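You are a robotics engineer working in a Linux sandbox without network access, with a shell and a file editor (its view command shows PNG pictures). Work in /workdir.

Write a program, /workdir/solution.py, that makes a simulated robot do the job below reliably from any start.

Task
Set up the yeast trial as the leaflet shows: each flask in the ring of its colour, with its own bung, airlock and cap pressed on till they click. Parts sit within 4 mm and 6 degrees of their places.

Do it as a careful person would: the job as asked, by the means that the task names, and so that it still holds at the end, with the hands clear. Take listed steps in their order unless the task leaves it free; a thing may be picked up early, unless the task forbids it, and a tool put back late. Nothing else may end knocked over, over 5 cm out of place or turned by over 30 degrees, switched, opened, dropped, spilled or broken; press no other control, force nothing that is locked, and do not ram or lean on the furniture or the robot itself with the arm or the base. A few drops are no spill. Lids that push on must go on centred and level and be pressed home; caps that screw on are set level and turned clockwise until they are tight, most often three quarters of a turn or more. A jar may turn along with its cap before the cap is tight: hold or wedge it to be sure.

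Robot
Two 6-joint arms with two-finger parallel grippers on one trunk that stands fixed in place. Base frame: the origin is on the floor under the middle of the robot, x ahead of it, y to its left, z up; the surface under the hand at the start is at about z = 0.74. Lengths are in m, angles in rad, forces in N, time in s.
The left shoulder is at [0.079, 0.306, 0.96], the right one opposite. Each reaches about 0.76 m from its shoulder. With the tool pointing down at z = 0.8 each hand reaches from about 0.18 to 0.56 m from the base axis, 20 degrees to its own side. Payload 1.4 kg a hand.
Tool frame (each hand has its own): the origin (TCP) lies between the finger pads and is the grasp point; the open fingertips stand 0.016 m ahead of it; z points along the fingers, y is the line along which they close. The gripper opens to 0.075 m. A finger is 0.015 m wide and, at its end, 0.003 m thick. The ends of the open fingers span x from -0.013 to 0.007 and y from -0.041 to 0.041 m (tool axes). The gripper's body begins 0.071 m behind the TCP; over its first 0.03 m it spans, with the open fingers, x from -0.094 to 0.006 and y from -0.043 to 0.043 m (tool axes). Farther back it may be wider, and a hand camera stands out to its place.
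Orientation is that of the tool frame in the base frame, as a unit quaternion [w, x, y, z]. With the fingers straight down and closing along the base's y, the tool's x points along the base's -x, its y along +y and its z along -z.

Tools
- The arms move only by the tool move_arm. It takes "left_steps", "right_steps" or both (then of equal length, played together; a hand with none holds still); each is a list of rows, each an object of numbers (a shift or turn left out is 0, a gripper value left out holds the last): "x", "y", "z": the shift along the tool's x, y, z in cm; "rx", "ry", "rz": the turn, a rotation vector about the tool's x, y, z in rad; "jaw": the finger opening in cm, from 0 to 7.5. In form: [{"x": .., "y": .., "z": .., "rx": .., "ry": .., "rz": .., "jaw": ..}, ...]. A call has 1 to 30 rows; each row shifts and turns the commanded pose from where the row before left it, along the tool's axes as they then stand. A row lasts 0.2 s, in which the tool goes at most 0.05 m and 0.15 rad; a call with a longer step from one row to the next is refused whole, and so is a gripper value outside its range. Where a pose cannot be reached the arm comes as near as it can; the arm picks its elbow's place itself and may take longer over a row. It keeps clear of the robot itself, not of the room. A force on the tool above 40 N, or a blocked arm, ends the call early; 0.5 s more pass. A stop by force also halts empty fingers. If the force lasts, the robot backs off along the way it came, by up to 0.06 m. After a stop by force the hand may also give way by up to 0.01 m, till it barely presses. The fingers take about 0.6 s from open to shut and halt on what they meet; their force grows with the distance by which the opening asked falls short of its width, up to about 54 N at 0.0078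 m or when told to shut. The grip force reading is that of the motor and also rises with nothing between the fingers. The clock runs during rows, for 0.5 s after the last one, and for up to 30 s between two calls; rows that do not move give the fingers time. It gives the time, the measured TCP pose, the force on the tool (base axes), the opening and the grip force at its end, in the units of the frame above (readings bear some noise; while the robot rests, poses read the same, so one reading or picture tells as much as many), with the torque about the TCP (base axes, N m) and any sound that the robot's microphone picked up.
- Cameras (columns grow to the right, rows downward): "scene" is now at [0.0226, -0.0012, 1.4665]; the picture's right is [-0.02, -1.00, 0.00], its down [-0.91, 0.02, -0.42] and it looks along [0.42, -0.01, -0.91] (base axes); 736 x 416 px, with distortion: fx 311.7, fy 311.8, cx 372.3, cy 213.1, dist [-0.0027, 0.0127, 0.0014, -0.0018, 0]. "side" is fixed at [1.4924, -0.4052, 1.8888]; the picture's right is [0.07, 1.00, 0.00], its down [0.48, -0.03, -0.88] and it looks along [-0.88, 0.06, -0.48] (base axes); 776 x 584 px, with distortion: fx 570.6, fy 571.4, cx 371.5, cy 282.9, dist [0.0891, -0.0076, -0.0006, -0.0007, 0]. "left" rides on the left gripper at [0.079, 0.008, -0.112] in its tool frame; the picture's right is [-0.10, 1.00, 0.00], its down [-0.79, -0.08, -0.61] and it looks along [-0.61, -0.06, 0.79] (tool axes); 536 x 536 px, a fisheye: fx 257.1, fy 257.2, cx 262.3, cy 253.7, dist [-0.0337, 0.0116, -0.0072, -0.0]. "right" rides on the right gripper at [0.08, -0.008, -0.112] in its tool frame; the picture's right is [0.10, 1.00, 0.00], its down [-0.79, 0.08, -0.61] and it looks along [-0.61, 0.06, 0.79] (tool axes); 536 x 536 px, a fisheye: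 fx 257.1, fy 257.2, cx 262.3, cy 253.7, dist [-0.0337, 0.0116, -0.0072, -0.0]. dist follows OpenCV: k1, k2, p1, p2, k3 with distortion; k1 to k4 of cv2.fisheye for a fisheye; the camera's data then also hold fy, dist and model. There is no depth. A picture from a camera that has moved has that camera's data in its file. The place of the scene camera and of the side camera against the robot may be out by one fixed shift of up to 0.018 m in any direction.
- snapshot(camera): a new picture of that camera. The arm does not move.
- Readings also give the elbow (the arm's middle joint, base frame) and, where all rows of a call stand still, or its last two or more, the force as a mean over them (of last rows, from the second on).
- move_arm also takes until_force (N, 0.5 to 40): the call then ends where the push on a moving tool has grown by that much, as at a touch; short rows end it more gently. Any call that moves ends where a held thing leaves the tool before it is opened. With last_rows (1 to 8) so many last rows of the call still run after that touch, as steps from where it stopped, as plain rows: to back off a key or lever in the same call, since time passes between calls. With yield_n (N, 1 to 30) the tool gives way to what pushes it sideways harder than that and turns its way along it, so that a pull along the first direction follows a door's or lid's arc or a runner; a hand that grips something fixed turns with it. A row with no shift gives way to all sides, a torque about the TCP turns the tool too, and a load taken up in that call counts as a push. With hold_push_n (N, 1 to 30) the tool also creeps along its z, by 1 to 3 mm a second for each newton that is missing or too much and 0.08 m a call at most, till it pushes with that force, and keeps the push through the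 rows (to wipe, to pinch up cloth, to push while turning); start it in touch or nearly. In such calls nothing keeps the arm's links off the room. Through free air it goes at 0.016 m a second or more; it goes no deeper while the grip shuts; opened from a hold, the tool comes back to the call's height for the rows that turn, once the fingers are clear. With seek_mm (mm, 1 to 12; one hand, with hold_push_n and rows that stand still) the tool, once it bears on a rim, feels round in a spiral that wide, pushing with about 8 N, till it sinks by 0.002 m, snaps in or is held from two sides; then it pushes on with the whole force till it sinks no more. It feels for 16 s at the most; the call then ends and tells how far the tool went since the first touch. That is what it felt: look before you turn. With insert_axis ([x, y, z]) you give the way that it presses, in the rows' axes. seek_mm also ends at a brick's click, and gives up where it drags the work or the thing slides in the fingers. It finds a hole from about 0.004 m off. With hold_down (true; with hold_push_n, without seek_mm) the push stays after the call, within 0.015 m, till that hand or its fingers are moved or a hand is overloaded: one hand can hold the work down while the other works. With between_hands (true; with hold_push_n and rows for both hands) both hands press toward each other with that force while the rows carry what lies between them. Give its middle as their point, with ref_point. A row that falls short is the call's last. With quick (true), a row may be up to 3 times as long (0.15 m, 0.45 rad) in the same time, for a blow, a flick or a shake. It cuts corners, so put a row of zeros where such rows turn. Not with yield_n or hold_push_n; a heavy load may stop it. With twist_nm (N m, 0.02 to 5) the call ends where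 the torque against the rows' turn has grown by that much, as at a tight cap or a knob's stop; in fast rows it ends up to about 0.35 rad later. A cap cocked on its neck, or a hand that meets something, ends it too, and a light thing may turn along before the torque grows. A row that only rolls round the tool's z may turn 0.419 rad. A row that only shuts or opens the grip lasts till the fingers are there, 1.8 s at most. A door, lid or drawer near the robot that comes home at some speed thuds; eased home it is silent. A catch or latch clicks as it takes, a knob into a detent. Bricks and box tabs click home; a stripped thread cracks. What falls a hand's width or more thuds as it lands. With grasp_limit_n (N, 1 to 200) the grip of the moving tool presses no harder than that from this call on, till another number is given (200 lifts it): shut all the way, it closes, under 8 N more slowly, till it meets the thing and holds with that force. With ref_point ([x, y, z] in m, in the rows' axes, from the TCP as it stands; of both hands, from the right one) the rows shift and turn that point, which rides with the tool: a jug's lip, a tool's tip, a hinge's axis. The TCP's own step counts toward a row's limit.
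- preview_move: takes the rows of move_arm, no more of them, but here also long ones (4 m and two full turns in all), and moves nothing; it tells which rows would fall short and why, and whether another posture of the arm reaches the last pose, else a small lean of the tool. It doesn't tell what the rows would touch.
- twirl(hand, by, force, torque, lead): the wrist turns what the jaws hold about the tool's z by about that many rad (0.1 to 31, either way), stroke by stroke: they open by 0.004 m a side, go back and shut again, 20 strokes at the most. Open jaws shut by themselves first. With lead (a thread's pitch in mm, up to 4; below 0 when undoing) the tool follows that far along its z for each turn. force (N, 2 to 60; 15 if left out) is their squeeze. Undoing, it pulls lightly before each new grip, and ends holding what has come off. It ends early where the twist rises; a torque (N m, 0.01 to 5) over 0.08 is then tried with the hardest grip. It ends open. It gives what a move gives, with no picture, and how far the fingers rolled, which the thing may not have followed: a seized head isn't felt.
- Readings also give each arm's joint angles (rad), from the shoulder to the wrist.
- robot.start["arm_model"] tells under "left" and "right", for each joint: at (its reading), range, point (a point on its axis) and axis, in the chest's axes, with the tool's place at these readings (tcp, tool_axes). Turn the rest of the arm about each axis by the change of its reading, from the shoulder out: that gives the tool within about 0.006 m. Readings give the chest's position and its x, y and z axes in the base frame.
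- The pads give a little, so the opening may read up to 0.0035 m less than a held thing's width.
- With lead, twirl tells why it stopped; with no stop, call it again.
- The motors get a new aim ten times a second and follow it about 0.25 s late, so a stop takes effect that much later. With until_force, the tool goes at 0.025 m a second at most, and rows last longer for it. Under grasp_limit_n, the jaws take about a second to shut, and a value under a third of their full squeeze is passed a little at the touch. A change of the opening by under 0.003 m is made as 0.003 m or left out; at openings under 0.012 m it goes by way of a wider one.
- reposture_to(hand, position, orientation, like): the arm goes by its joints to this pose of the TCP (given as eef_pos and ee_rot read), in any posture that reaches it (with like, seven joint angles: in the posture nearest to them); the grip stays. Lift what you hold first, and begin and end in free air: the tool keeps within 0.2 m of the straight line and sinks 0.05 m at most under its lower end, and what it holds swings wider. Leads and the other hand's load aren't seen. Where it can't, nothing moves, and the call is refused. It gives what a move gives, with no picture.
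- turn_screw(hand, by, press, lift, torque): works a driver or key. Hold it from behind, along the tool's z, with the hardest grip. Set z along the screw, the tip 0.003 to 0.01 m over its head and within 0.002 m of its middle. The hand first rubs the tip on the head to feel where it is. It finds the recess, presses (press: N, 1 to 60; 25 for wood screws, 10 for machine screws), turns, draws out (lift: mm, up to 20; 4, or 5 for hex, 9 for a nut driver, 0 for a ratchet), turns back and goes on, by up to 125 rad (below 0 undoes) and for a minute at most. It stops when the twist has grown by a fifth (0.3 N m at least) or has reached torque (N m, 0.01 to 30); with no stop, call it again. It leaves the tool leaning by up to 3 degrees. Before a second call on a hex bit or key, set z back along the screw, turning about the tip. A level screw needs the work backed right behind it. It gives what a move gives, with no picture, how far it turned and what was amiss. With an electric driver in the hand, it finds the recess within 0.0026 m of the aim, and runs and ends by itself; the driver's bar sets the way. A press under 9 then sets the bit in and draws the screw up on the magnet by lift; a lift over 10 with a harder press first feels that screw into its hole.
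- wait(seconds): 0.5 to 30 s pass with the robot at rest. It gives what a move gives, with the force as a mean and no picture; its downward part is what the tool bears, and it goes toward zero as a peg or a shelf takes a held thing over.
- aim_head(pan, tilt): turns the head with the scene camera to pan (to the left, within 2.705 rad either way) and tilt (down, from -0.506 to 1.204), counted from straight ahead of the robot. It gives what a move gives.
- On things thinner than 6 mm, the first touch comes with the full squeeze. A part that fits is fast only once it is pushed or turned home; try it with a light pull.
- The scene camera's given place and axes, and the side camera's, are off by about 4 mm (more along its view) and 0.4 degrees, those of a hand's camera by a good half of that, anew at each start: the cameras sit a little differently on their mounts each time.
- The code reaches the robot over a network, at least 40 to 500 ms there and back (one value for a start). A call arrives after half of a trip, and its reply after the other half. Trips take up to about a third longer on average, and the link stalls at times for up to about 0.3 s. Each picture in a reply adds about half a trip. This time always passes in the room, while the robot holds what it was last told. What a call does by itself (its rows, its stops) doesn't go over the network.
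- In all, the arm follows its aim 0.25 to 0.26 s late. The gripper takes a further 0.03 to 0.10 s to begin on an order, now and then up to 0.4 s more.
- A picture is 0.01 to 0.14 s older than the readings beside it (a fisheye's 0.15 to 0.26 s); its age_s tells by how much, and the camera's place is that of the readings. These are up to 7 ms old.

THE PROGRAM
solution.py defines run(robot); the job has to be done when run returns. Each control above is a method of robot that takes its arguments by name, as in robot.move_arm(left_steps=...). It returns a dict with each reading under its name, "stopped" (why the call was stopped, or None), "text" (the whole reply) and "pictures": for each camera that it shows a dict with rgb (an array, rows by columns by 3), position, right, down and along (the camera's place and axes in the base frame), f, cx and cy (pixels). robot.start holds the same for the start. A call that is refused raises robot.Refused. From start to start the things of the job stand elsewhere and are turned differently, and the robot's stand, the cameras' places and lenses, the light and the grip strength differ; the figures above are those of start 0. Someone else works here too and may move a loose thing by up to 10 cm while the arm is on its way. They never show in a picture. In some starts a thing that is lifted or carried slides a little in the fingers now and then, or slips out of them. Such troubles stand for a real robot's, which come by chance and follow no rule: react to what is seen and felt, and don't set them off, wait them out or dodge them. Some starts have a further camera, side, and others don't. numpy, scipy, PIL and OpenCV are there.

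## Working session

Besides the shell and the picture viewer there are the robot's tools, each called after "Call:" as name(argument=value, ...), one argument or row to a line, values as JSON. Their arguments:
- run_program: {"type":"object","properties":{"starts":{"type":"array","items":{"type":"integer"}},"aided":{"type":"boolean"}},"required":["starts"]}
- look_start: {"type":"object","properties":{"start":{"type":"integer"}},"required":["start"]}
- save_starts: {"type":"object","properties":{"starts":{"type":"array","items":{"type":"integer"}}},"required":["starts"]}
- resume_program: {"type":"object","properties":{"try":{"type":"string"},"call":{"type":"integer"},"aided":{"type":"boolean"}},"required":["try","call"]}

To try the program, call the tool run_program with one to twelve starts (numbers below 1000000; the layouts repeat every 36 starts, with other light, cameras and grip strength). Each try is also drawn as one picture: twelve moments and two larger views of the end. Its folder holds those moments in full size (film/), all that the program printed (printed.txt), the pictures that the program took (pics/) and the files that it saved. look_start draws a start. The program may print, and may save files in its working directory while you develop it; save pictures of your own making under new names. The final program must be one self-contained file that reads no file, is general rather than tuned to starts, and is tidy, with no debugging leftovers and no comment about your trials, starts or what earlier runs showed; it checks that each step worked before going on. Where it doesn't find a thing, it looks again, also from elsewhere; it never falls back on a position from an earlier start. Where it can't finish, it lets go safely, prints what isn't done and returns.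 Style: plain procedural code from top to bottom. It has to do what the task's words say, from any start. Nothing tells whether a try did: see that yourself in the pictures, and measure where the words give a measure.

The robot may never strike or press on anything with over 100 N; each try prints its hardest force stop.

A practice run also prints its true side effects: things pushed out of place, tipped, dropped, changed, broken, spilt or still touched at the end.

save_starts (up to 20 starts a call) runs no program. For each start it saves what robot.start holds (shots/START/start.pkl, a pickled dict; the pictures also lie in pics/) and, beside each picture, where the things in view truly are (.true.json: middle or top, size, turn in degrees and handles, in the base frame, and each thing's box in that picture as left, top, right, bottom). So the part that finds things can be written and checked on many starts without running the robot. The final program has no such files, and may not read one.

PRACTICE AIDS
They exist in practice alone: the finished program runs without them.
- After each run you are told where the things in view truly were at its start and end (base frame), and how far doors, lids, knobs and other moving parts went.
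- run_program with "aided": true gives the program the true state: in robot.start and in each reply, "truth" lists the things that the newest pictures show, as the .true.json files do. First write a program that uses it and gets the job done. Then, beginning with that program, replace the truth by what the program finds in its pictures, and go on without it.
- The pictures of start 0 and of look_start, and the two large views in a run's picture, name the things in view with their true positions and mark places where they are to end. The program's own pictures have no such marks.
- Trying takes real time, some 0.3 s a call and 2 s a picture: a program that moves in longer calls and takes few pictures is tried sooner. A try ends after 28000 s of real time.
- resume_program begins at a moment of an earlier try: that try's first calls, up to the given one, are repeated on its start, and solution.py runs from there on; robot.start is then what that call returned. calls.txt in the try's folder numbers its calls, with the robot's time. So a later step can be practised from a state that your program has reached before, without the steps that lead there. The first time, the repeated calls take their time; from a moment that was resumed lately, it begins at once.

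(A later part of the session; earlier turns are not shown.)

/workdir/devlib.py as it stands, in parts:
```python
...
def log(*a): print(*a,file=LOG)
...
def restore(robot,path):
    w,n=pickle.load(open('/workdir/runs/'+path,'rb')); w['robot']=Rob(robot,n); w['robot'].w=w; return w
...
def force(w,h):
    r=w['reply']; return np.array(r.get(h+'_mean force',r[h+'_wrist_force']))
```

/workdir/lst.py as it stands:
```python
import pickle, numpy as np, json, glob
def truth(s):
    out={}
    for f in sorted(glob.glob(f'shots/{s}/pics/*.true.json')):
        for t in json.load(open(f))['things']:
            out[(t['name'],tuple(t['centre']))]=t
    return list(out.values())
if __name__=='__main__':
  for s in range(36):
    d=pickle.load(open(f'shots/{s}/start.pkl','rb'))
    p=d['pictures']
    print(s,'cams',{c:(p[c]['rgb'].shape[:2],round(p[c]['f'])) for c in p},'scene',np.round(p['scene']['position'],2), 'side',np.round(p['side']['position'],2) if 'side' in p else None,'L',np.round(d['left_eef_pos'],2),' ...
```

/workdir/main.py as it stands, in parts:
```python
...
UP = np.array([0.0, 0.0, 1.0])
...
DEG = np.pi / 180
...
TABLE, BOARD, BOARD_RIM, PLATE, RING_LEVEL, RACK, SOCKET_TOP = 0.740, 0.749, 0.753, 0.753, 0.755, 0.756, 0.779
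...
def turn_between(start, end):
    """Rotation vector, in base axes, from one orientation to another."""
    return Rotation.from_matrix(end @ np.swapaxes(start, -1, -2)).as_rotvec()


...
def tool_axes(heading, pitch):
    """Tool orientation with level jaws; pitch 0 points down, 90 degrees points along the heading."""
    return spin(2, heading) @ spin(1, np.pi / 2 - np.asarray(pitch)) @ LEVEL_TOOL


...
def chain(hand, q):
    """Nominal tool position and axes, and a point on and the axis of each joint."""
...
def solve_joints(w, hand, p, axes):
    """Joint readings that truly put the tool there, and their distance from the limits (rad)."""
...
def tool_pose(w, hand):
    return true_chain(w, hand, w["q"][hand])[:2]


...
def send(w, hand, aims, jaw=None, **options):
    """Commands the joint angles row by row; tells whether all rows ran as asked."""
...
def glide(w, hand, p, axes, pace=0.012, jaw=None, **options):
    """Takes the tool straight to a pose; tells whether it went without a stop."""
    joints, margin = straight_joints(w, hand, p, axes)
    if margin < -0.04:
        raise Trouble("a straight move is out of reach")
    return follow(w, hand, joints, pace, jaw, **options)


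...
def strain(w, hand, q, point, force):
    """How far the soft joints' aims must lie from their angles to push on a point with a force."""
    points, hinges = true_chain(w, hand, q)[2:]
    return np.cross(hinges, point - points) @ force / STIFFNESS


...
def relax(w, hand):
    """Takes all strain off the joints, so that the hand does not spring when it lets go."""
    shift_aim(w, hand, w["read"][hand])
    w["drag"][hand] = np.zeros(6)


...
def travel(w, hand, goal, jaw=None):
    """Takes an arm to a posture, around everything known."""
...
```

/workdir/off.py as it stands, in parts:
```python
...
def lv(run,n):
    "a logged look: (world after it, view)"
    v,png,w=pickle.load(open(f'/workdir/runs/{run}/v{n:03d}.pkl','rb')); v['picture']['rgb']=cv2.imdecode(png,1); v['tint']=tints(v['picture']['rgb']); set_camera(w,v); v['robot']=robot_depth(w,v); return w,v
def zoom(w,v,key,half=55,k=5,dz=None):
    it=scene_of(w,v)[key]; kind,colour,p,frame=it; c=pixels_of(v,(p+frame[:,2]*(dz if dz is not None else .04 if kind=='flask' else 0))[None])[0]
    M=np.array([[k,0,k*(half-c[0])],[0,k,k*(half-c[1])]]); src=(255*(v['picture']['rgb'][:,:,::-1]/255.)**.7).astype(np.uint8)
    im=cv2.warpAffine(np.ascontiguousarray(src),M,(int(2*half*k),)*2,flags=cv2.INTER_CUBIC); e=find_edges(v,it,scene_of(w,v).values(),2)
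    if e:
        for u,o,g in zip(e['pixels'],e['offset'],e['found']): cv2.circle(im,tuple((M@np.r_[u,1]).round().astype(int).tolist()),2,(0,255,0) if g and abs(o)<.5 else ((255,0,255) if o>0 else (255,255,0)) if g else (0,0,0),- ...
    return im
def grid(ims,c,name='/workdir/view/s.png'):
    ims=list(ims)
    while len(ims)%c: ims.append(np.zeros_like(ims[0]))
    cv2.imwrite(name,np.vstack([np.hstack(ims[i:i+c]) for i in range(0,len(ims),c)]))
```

```bash
cd /workdir && cut -c1-200 runs/015_start2/log.txt
```

```text
== airlock right 1.0489189527012441 [array([[-0.01,  0.  ,  0.02]]), array([[ 0.71,  0.  , -0.71]]), array([0.])] None
  look#166 r rb31/0.61 ab97/0.47 cr49/0.86 cy49/0.86
  look#169 r rb42/0.62 ab100/0.50 cr51/1.00 cy51/0.92
  look#172 r ry60/0.58 rb25/0.68 ab90/0.76 cr56/0.64 cy45/0.84
  look#182 r ry37/0.49 rb25/0.72 ar41/0.93 ab85/0.85 cr52/1.00 cy52/1.00
gap {'left': 0.075, 'right': 0.0314} 20.6 [-14.33  -0.18  19.04] [ 0.7  -0.01 -0.72] ([0.533, -0.353, 0.809], 91, [0.786, 0.832])
  look#185 r rr97/0.78 ry25/0.36 ay31/0.97 ab70/0.90
watch True
  look#189 l rr46/0.72 ry46/0.63 rb48/0.81 fb38/0.84 bb68/0.62 ar50/0.74 ay70/0.83 ab80/0.95
  look#191 r rr118/0.75 ry42/0.60 ay27/1.00 ab57/0.89
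[-14.85  -0.15  19.95] [ 0.7  -0.01 -0.71] ([0.43, 0.088, 0.937], 2, [0.894, 0.981])
  look#197 l rr46/0.72 ry46/0.65 rb50/0.78 fb38/0.87 bb68/0.65 ar50/0.82 ay70/0.79 ab77/0.99
miss [ 0.16 -0.58 27.98 -0.22  0.14] ([0.433, 0.086, 0.934], 1, [0.891, 0.978])
CK hover_airlock 197
  look#200 l rr46/0.72 ry46/0.65 rb50/0.74 fb38/0.87 bb64/0.64 ar50/0.76 ay70/0.79 ab66/0.98
half [-0.32  0.15 15.18  0.19 -0.23] [-0.06  0.31  0.54] ([0.433, 0.086, 0.922], 1, [0.878, 0.965])
  look#203 l rr46/0.72 ry46/0.61 rb50/0.74 fb38/0.87 bb61/0.62 ar50/0.74 ay70/0.76 ab52/0.96
down [-0.05  0.48  2.01 -0.12 -0.49] [0.95 0.25 1.86] ([0.433, 0.086, 0.908], 1, [0.865, 0.951])
per N [0.   0.35 0.21 0.22 0.84 0.  ]
0 [-0.55  0.43  2.3  -0.22 -0.68] [-1.18 -0.37  0.24] [-0.02  0.3  -0.49  0.46  0.57  0.07]
1 [-0.38  0.    1.99 -0.18 -0.42] [0.47 0.16 1.3 ] [-0.05  0.65 -0.21  0.53  1.19 -0.04]
2 [-0.43 -0.41  1.59 -0.29 -0.24] [-1.   -0.34  1.52] [-0.05  0.91  0.19  0.48  1.85  0.2 ]
3 [-0.43 -0.23  0.99 -0.32 -0.32] [ 0.16 -0.03  3.04] [-0.06  1.27  0.21  0.97  2.74  0.19]
4 [-0.64 -0.43  0.6  -0.27 -0.25] [-1.48 -0.69  3.44] [-0.07  1.61  0.37  1.16  3.55  0.21]
5 [-0.29 -0.79 -0.03 -0.32 -0.03] [-0.76 -0.3   4.63] [-0.12  1.97  0.55  1.4   4.15  0.09]
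6 [-0.21 -0.94 -0.71 -0.29  0.01] [-2.31 -1.06  5.15] [-0.    2.27  0.72  1.67  4.98  0.1 ]
7 [-0.32 -0.95 -0.98 -0.03  0.14] [-2.49 -0.96  5.57] [-0.06  2.37  1.34  1.43  5.84  0.1 ]
8 [-0.64 -1.   -1.3  -0.27  0.15] [-1.55 -0.44  6.75] [-0.05  2.89  1.21  1.95  6.56  0.21]
9 [-0.91 -1.2  -1.66 -0.14  0.25] [-2.13 -1.12  7.76] [-0.04  3.14  1.56  1.93  7.38  0.26]
10 [-0.78 -1.13 -1.96 -0.19  0.23] [ 1.59  0.86 10.07] [-0.01  3.48  1.71  2.28  8.22  0.28]
11 [-0.43 -1.32 -2.37 -0.19  0.23] [ 0.81  0.46 10.79] [0.01 3.83 1.82 2.64 9.05 0.22]
12 [-0.95 -1.77 -2.76  0.02  0.39] [-0.19 -0.05 11.24] [-0.08  4.21  1.95  2.72  9.84  0.11]
13 [-0.97 -2.03 -3.18 -0.01  0.5 ] [-0.84 -0.05 11.74] [-0.09  4.58  2.08  2.97 10.57  0.11]
14 [-0.96 -2.08 -3.71 -0.15  0.54] [-1.87 -0.73 12.5 ] [-0.07  5.02  2.05  3.46 11.3   0.11]
15 [-0.83 -2.27 -4.12 -0.11  0.67] [-0.5  -0.29 13.93] [-0.12  5.37  2.24  3.67 12.03 -0.  ]
16 [-1.33 -2.16 -4.39 -0.11  0.7 ] [-2.4  -0.92 14.26] [-0.08  5.77  2.32  3.97 12.84 -0.01]
  #238 move_arm None ['heard: snap']
17 [-1.32 -2.27 -5.69 -0.02  0.81] [-1.27 -0.26 14.95] [-0.09  5.97  2.54  4.19 13.63 -0.  ]
  look#245 l rr45/0.71 ry46/0.63 rb55/0.71 fb38/0.87 bb60/0.58 ar50/0.58 ay70/0.80 ab50/1.00
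relaxed [-0.17 -0.01  0.62 -0.   -0.91] ([0.433, 0.086, 0.907], 0, [0.864, 0.95])
  look#249 r rr103/0.83 ry68/0.65 rb60/0.10 bb27/0.78 ay59/0.93 ab74/0.73
  look#251 l rr45/0.71 ry46/0.67 rb55/0.76 fb38/0.87 bb60/0.58 ar50/0.66 ay70/0.81 ab72/0.99
end [-0.52 -0.04  0.58 -0.11 -1.47] ([0.433, 0.086, 0.907], 0, [0.864, 0.95])
CK done_airlock 251
== cap right 0.717970657765957 [array([[0.  , 0.  , 0.01]]), array([[-0.61,  0.  , -0.79]]), array([0.])] None
  look#256 r ar95/0.76 cr31/0.90 cb45/0.82
  look#259 r ar96/0.77
  look#262 r ar59/0.69
  look#272 r ar85/0.75 cb65/0.89
gap {'left': 0.075, 'right': 0.0389} 15.4 [ 0.51 -0.16 11.72] [-0.64 -0.01 -0.77] ([0.648, -0.193, 0.805], 1, [0.796, 0.813])
  look#275 r rr120/0.89 ry116/0.66 rb89/0.79 bb54/0.72 ar29/1.00 ab81/0.65 cb65/0.95
watch True
  look#279 l rr116/0.94 ry134/0.78 rb84/0.71 fb38/0.45 bb62/0.63 ar30/0.93 ay36/0.92 ab78/0.47 cb48/0.83
  look#281 r rr127/0.89 ry123/0.70 rb104/0.88 bb60/0.68 ar34/0.88 ab77/0.70 cb54/0.94
[-0.23  0.25 12.56] [-0.63 -0.02 -0.77] ([0.433, 0.09, 0.97], 1, [0.961, 0.978])
  look#287 l rr116/0.96 ry134/0.76 rb86/0.66 fb38/0.47 bb59/0.63 ar30/0.90 ay36/0.89 ab58/0.40 cb28/0.64
miss [ 0.22 -0.7  15.99  0.2   0.24] ([0.434, 0.085, 0.96], 1, [0.952, 0.968])
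CK hover_cap 287
  look#290 l rr116/0.96 ry134/0.75 rb86/0.70 fb38/0.47 bb59/0.63 ar30/0.90 ay36/0.86 ab51/0.47 cb29/0.83
half [ 0.21 -0.4  10.65  0.55  0.15] [1.6  1.76 1.41] ([0.434, 0.085, 0.955], 1, [0.947, 0.964])
  look#293 l rr116/0.94 ry134/0.73 rb88/0.75 fb38/0.47 bb59/0.53 ar30/0.87 ay36/0.86 ab45/0.64 cb27/0.74
down [ 0.94  0.13  3.76 -0.31 -0.47] [0.83 1.06 1.59] ([0.434, 0.086, 0.948], 1, [0.939, 0.956])
per N [ 0.    0.37  0.27  0.72  0.03 -0.  ]
0 [-0.41 -0.5   3.24  0.22 -0.11] [-1.81 -1.91 -0.87] [-0.08  0.39 -0.07 -0.06  0.24 -0.05]
1 [-0.19 -0.26  2.93  0.16 -0.17] [0.37 0.65 2.04] [-0.08  0.74  0.1   0.85  0.26 -0.05]
2 [-0.55 -0.01  2.81  0.12 -0.18] [0.68 1.02 3.02] [-0.1   1.15  0.27  1.67  0.26 -0.05]
3 [-0.82 -0.15  2.14  0.16 -0.18] [0.59 0.83 3.76] [-0.08  1.55  0.34  2.53  0.32 -0.06]
4 [-1.17 -0.06  2.01  0.15 -0.29] [0.42 0.91 4.8 ] [-0.04  2.03  0.37  3.47  0.45 -0.06]
5 [-1.33 -0.25  1.56  0.37 -0.06] [0.11 0.48 5.41] [-0.03  2.17  1.04  3.7   0.47 -0.06]
6 [-1.27 -0.09  1.14  0.3  -0.16] [1.1  1.22 6.8 ] [-0.09  2.59  1.06  4.73  0.52 -0.07]
7 [-1.65 -0.1   0.69  0.54  0.  ] [-1.23 -0.9   6.62] [-0.02  2.76  1.67  5.02  0.63 -0.06]
8 [-1.56 -0.41  0.28  0.54  0.02] [0.32 0.47 8.35] [-0.11  3.15  1.82  5.83  0.54 -0.18]
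9 [-2.07 -0.38 -0.08  0.7   0.05] [-0.75 -0.66  8.18] [-0.03  3.46  2.15  6.41  0.69 -0.19]
10 [-2.06 -0.34 -0.37  0.78  0.13] [ 0.48  0.86 10.6 ] [-0.05  3.72  2.57  6.98  0.72 -0.19]
11 [-2.15 -0.89 -0.97  0.71  0.17] [-0.05  0.14 11.04] [-0.09  4.2   2.53  7.92  0.65 -0.2 ]
12 [-2.9  -0.78 -1.38  0.83  0.23] [ 0.62  0.82 12.43] [0.05 4.54 2.79 8.53 0.94 0.04]
13 [-3.19 -1.13 -1.95  0.99  0.41] [-1.01 -0.7  11.51] [0.03 4.79 3.23 8.96 0.95 0.04]
  #322 move_arm None ['heard: snap']
14 [-3.45 -1.54 -3.25  1.02  0.47] [-0.31  0.43 13.01] [-0.05  5.18  3.2   9.89  0.95  0.03]
  look#329 l rr116/0.94 ry134/0.71 rb89/0.71 fb38/0.47 bb59/0.64 ar30/0.90 ay37/0.86 ab43/0.58 cb30/0.90
relaxed [-1.47  0.42  2.67 -0.82  0.85] ([0.433, 0.086, 0.946], 0, [0.938, 0.954])
  look#333 r rr114/0.89 ry120/0.66 rb106/0.86 fb35/0.69 bb55/0.69 ar52/0.96 ay69/0.91 ab38/0.84 cb64/0.98
  look#335 l rr116/0.96 ry134/0.72 rb90/0.68 fb38/0.47 bb57/0.60 ar29/0.93 ay38/0.84 ab43/0.53 cb55/0.89
end [-0.43 -0.18  2.39 -1.07  0.59] ([0.433, 0.086, 0.946], 0, [0.938, 0.954])
CK done_cap 335
```

```bash
cd /workdir
OPENBLAS_NUM_THREADS=1 python - <<'EOF'
from off import *
import lst
print({t['name']:t['size'] for t in lst.truth(2)})
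R='015_start2'; A=('airlock','blue'); C=('cap','blue'); B=('bung','blue')
ims=[zoom(*lv(R,n),k,h,220/h) for n,k,h in ((172,A,110),(182,A,110),(197,A,73.4),(251,A,55),(251,B,44),(279,A,55),(272,C,55),(279,C,44),(262,C,55),(333,C,55),(335,C,44),(335,B,44))]
grid([i[:440,:440] for i in ims],4)
EOF
```

```text
{'flask carrier': [0.28, 0.11, 0.03], 'trial flask': [0.072, 0.072, 0.12], 'bored bung': [0.034, 0.032, 0.032], 'airlock': [0.032, 0.032, 0.086], 'dust cap': [0.04, 0.04, 0.016], 'parts board': [0.27, 0.32, 0.013]}
```

View /workdir/view/s.png

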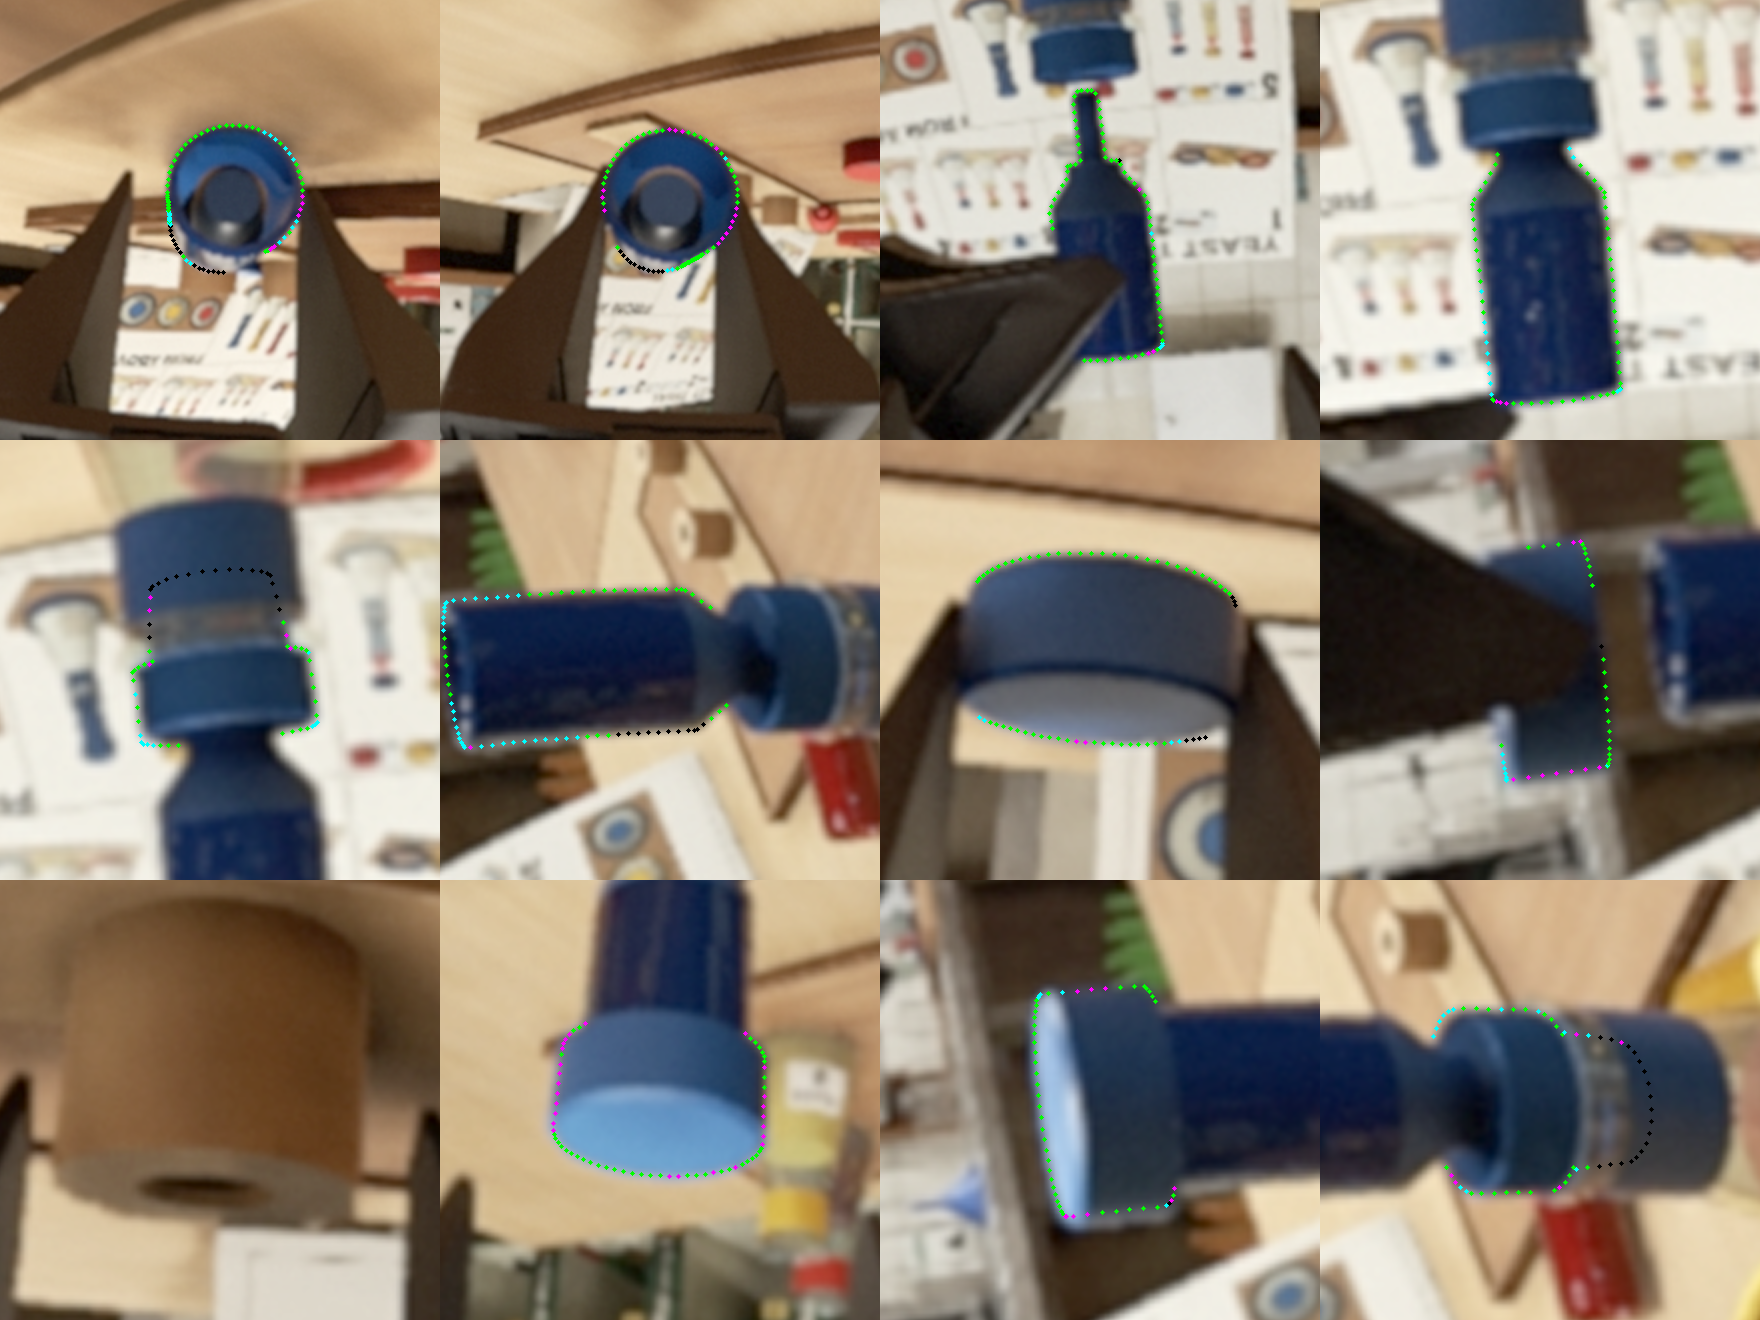

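```bash
cd /workdir && cat > solution.py <<'EOF'
import sys; sys.path.insert(0,'/workdir')
from devlib import *
def run(robot):
    w=restore(robot,'009_start2/ck_survey.pkl'); r=w['robot']; h='left'
    for c,hd,pt,rows in (([.6,.26],-5,45,1),([.6,.26],-5,45,2),([.63,.26],-5,30,1),([.52,.26],-5,46,1)):
        A=tool_axes(hd*DEG,pt*DEG); p=np.r_[c,TABLE]-A@[.005,0,.016]
        travel(w,h,solve_joints(w,h,p+.06*UP,A)[0],0.0); glide(w,h,p+.005*UP,A,.006); glide(w,h,p-.003*UP,A,.003)
        q0=w['read'][h].copy(); tip=tool_pose(w,h)[0]+A@[.005,0,.016]; S=strain(w,h,q0,tip,-UP); log('pose',c,pt,rows,S/DEG); last=None
        for F in np.arange(2,31,1.5):
            ok=send(w,h,np.linspace(w['aim'][h],q0+F*S,rows+1)[1:])
            if not ok:
                if not w['reply']['stopped']: w['aim'][h]=q0+F*S
                break
            P,Q=chain(h,np.array([w['aim'][h],w['read'][h]]))[:2]; last=(F,force(w,h),(w['aim'][h]-w['read'][h])/DEG,round(np.linalg.norm(P[0]-P[1])*1000),round(np.linalg.norm(turn_between(Q[0],Q[1]))/DEG,1))
        log('last',*last)
        a=w['aim'][h].copy()
        for k in np.linspace(0,1,8)[1:]: send(w,h,np.linspace(w['aim'][h],a+k*(q0-a),3)[1:])
        relax(w,h); glide(w,h,p+.06*UP,A)
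EOF
```

```text
(no output)
```

Call:
resume_program(
  try="009_start2",
  call=39,
)

```text
start 2: the program ran to its end; ended at 149 s after 78 calls; force stops 0; side effects: none; picture: runs/016_start2/film.png
truly, at the start (base frame, m): flask carrier middle [0.521, 0.106, 0.755], turned -169.0 degrees; trial flask middle [0.614, 0.518, 0.809], turned 172.0 degrees; trial flask middle [0.576, 0.406, 0.809], turned -50.0 degrees; trial flask middle [0.522, 0.549, 0.809], turned -88.0 degrees; bored bung middle [0.368, 0.445, 0.756], turned -117.0 degrees; airlock middle [0.611, -0.037, 0.757], turned 160.0 degrees; dust cap middle [0.507, -0.209, 0.757], turned -11.0 degrees; bored bung middle [0.455, 0.512, 0.765], turned -6.0 degrees; airlock middle [0.461, 0.007, 0.756], turned -123.0 degrees; dust cap middle [0.418, -0.196, 0.757], turned -17.0 degrees; bored bung middle [0.447, 0.379, 0.765], turned 167.0 degrees; airlock middle [0.535, -0.353, 0.756], turned -42.0 degrees; dust cap middle [0.652, -0.191, 0.757], turned 26.0 degrees; parts board middle [0.547, -0.192, 0.759], turned -93.0 degrees; parts board middle [0.545, 0.467, 0.746], turned -88.0 degrees
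truly, at the end (base frame, m): flask carrier middle [0.521, 0.106, 0.755], turned -169.0 degrees; trial flask middle [0.614, 0.518, 0.809], turned 172.0 degrees; trial flask middle [0.576, 0.406, 0.809], turned -50.0 degrees; trial flask middle [0.522, 0.549, 0.809], turned -88.0 degrees; bored bung middle [0.368, 0.445, 0.756], turned -117.0 degrees; airlock middle [0.611, -0.037, 0.757], turned 160.0 degrees; dust cap middle [0.507, -0.209, 0.757], turned -11.0 degrees; bored bung middle [0.455, 0.512, 0.765], turned -6.0 degrees; airlock middle [0.461, 0.007, 0.756], turned -123.0 degrees; dust cap middle [0.418, -0.196, 0.757], turned -17.0 degrees; bored bung middle [0.447, 0.379, 0.765], turned 167.0 degrees; airlock middle [0.535, -0.353, 0.756], turned -42.0 degrees; dust cap middle [0.652, -0.191, 0.757], turned 26.0 degrees; parts board middle [0.545, 0.467, 0.746], turned -88.0 degrees; leaflet middle [0.854, 0.039, 0.873], turned -82.0 degrees; filter sheet middle [0.575, -0.637, 0.81], turned -90.0 degrees
```

```bash
cd /workdir && cut -c1-170 runs/016_start2/log.txt
```

```text
pose [0.6, 0.26] 45 1 [ 0.    0.38  0.23  0.85 -0.01  0.01]
  #50 move_arm stopped in row 1 (left hand): the arm was blocked (hand on something outside); the commanded pose is now the measured one ['stopped in row 1 (left hand): t
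last 11.0 [ 0.8  1.5 11.9] [-0.04  4.05  2.47  8.89 -0.39  0.13] 93 15.4
pose [0.6, 0.26] 45 2 [ 0.    0.38  0.23  0.84 -0.    0.01]
  #68 move_arm stopped in row 2 (left hand): the arm was blocked (hand on something outside); the commanded pose is now the measured one ['stopped in row 2 (left hand): t
last 8.0 [-1.8 -1.1  7.5] [ 0.23  3.01  1.7   6.2  -0.14  0.19] 67 10.9
pose [0.63, 0.26] 30 1 [0.   0.4  0.23 0.5  0.   0.  ]
  #90 move_arm stopped in row 1 (left hand): the arm was blocked (hand on something outside); the commanded pose is now the measured one ['stopped in row 1 (left hand): t
last 14.0 [ 5.5 -0.3 12.9] [-0.23  5.56  2.54  6.95 -0.11  0.03] 97 15.1
pose [0.52, 0.26] 46 1 [ 0.    0.32  0.2   0.87 -0.01  0.01]
  #108 move_arm stopped in row 1 (left hand): the arm was blocked (hand on something outside); the commanded pose is now the measured one ['stopped in row 1 (left hand): 
last 8.0 [-1.2 -0.5  5.6] [ 0.19  3.14  1.24  5.16 -0.28  0.14] 57 9.6
```

```bash
cd /workdir && cat > ct.py <<'EOF'
import sys,re
last=None
for l in open(f'runs/{sys.argv[1]}/c.txt'):
    m=re.match(r"(\d+) (\w+) (\{.*?\}) ([\d.]+) (.*)",l); n=int(m[1]); t=float(m[4])
    if int(sys.argv[2])<=n<=int(sys.argv[3]) and m[2]!='wait': print(n,re.findall(r': (\d+)',m[3]),f'{t-last:.1f}',m[5][:95])
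    last=t
EOF
python ct.py 016_start2 43 50; python ct.py 016_start2 62 68;python ct.py 016_start2 102 108; echo; python ct.py 014_start2 43 57; python ct.py 014_start2 66 71; echo; python ct.py 015_start2 226 238; grep -h blocked runs/016_start2/log.txt | head -1; python - <<'EOF'
import pickle
EOF
```

```text
43 ['1'] 0.9 l [0.6008, 0.2572, 0.7553] g0.0 f27.4 F[1.1, 0.8, 1.1] []
44 ['1'] 0.8 l [0.6003, 0.2572, 0.7541] g0.0 f27.3 F[0.7, 0.1, 3.9] []
45 ['1'] 0.9 l [0.5998, 0.2566, 0.7538] g0.0 f27.2 F[1.2, -0.1, 7.4] []
46 ['1'] 0.8 l [0.5998, 0.2574, 0.7534] g0.0 f27.0 F[0.8, 0.6, 5.5] []
47 ['1'] 0.8 l [0.5995, 0.2581, 0.7531] g0.0 f27.6 F[1.0, -0.3, 6.8] []
48 ['1'] 0.9 l [0.5992, 0.2577, 0.7528] g0.0 f27.4 F[1.4, -0.2, 8.7] []
49 ['1'] 0.8 l [0.5984, 0.2572, 0.7519] g0.0 f27.7 F[0.8, 1.5, 11.9] []
50 ['1'] 1.4 l [0.6061, 0.2572, 0.7585] g0.0 f28.0 F[0.1, 0.4, -0.1] ['stopped in row 1 (left hand): the arm
62 ['6'] 1.8 l [0.5983, 0.2553, 0.7546] g0.0 f27.1 F[-7.2, 1.0, 6.5] []
63 ['2'] 1.0 l [0.5975, 0.2554, 0.7551] g0.0 f27.3 F[6.9, -0.3, -1.1] []
64 ['2'] 1.1 l [0.5971, 0.256, 0.7541] g0.0 f27.4 F[0.7, -0.1, 3.1] []
65 ['2'] 1.0 l [0.5968, 0.256, 0.754] g0.0 f27.9 F[3.8, 0.0, 3.1] []
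66 ['2'] 1.1 l [0.5963, 0.2559, 0.7535] g0.0 f27.3 F[2.8, 0.3, 5.1] []
67 ['2'] 1.0 l [0.5956, 0.2581, 0.7524] g0.0 f27.3 F[-1.8, -1.1, 7.5] []
68 ['2'] 1.5 l [0.6034, 0.2559, 0.7589] g0.0 f27.7 F[0.6, 0.2, -0.7] ['stopped in row 2 (left hand): the arm
102 ['7'] 2.1 l [0.5195, 0.2557, 0.7541] g0.0 f27.2 F[-3.5, -0.2, 5.4] []
103 ['1'] 0.8 l [0.5154, 0.2567, 0.7544] g0.0 f27.0 F[4.4, -0.4, -0.5] []
104 ['1'] 0.9 l [0.5142, 0.2562, 0.7541] g0.0 f27.8 F[4.7, -1.1, 1.2] []
105 ['1'] 0.8 l [0.5142, 0.2575, 0.7538] g0.0 f26.9 F[2.0, -0.7, 0.3] []
106 ['1'] 0.8 l [0.5138, 0.2583, 0.7531] g0.0 f27.3 F[-1.1, -0.9, 5.0] []
107 ['1'] 1.0 l [0.5129, 0.2584, 0.7522] g0.0 f27.4 F[-1.2, -0.5, 5.6] []
108 ['1'] 1.3 l [0.52, 0.2557, 0.7585] g0.0 f27.5 F[0.7, -0.7, -1.0] ['stopped in row 1 (left hand): the arm 

43 ['4'] 1.5 l [0.6032, 0.2581, 0.7561] g0.0 f27.1 F[-4.2, -0.7, 6.9] []
45 ['3'] 1.2 l [0.6025, 0.2562, 0.7556] g0.0 f27.6 F[1.3, 0.5, 9.5] []
47 ['3'] 1.2 l [0.6015, 0.2567, 0.7543] g0.0 f27.6 F[-1.6, 0.7, 12.9] []
49 ['3'] 1.3 l [0.6007, 0.2567, 0.7536] g0.0 f27.8 F[2.6, -0.1, 16.7] []
51 ['2'] 1.1 l [0.5991, 0.2572, 0.7522] g0.0 f27.4 F[2.2, 0.3, 19.9] []
53 ['2'] 1.1 l [0.5969, 0.2572, 0.7501] g0.0 f27.9 F[-2.9, 1.2, 23.8] []
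55 ['2'] 1.1 l [0.5965, 0.2576, 0.7496] g0.0 f27.8 F[2.9, 0.3, 26.2] []
57 ['2'] 1.5 l [0.6038, 0.2577, 0.7567] g0.0 f27.4 F[1.6, -0.4, 3.7] ['stopped in row 2 (left hand): the arm
66 ['8'] 2.2 l [0.6015, 0.2577, 0.7548] g0.0 f27.5 F[-2.6, -0.5, 3.4] []
67 ['6'] 1.9 l [0.6002, 0.2577, 0.7531] g0.0 f27.6 F[0.7, -0.4, 8.7] []
69 ['5'] 1.9 l [0.5979, 0.2572, 0.751] g0.0 f27.4 F[-4.3, 0.9, 12.9] []
71 ['4'] 1.9 l [0.6072, 0.2582, 0.7593] g0.0 f27.2 F[0.6, 0.5, -0.7] ['stopped in row 4 (left hand): the arm

226 ['2'] 1.0 r [0.4282, 0.0886, 0.9329] g0.0308 f25.6 F[-1.1, 0.0, 12.0] []
228 ['2'] 1.0 r [0.4267, 0.0891, 0.9328] g0.0308 f26.2 F[0.1, 0.7, 11.4] []
230 ['2'] 1.1 r [0.4265, 0.089, 0.9323] g0.0308 f26.3 F[-0.1, 0.1, 11.3] []
232 ['2'] 1.2 r [0.4257, 0.0893, 0.9314] g0.0308 f25.9 F[-5.5, -2.6, 12.3] []
234 ['2'] 1.1 r [0.4271, 0.0887, 0.9318] g0.0308 f26.1 F[4.3, 2.4, 14.5] []
236 ['2'] 1.2 r [0.4255, 0.0893, 0.9307] g0.0308 f26.2 F[-5.9, -2.4, 13.4] []
238 ['2'] 1.0 r [0.4266, 0.0885, 0.9298] g0.0308 f25.9 F[-1.4, -0.2, 15.8] ['heard: snap']
  #50 move_arm stopped in row 1 (left hand): the arm was blocked (hand on something outside); the commanded pose is now the measured one ['stopped in row 1 (left hand): the arm was blocked (hand on something outside); the commanded pose is now the measured one']
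```

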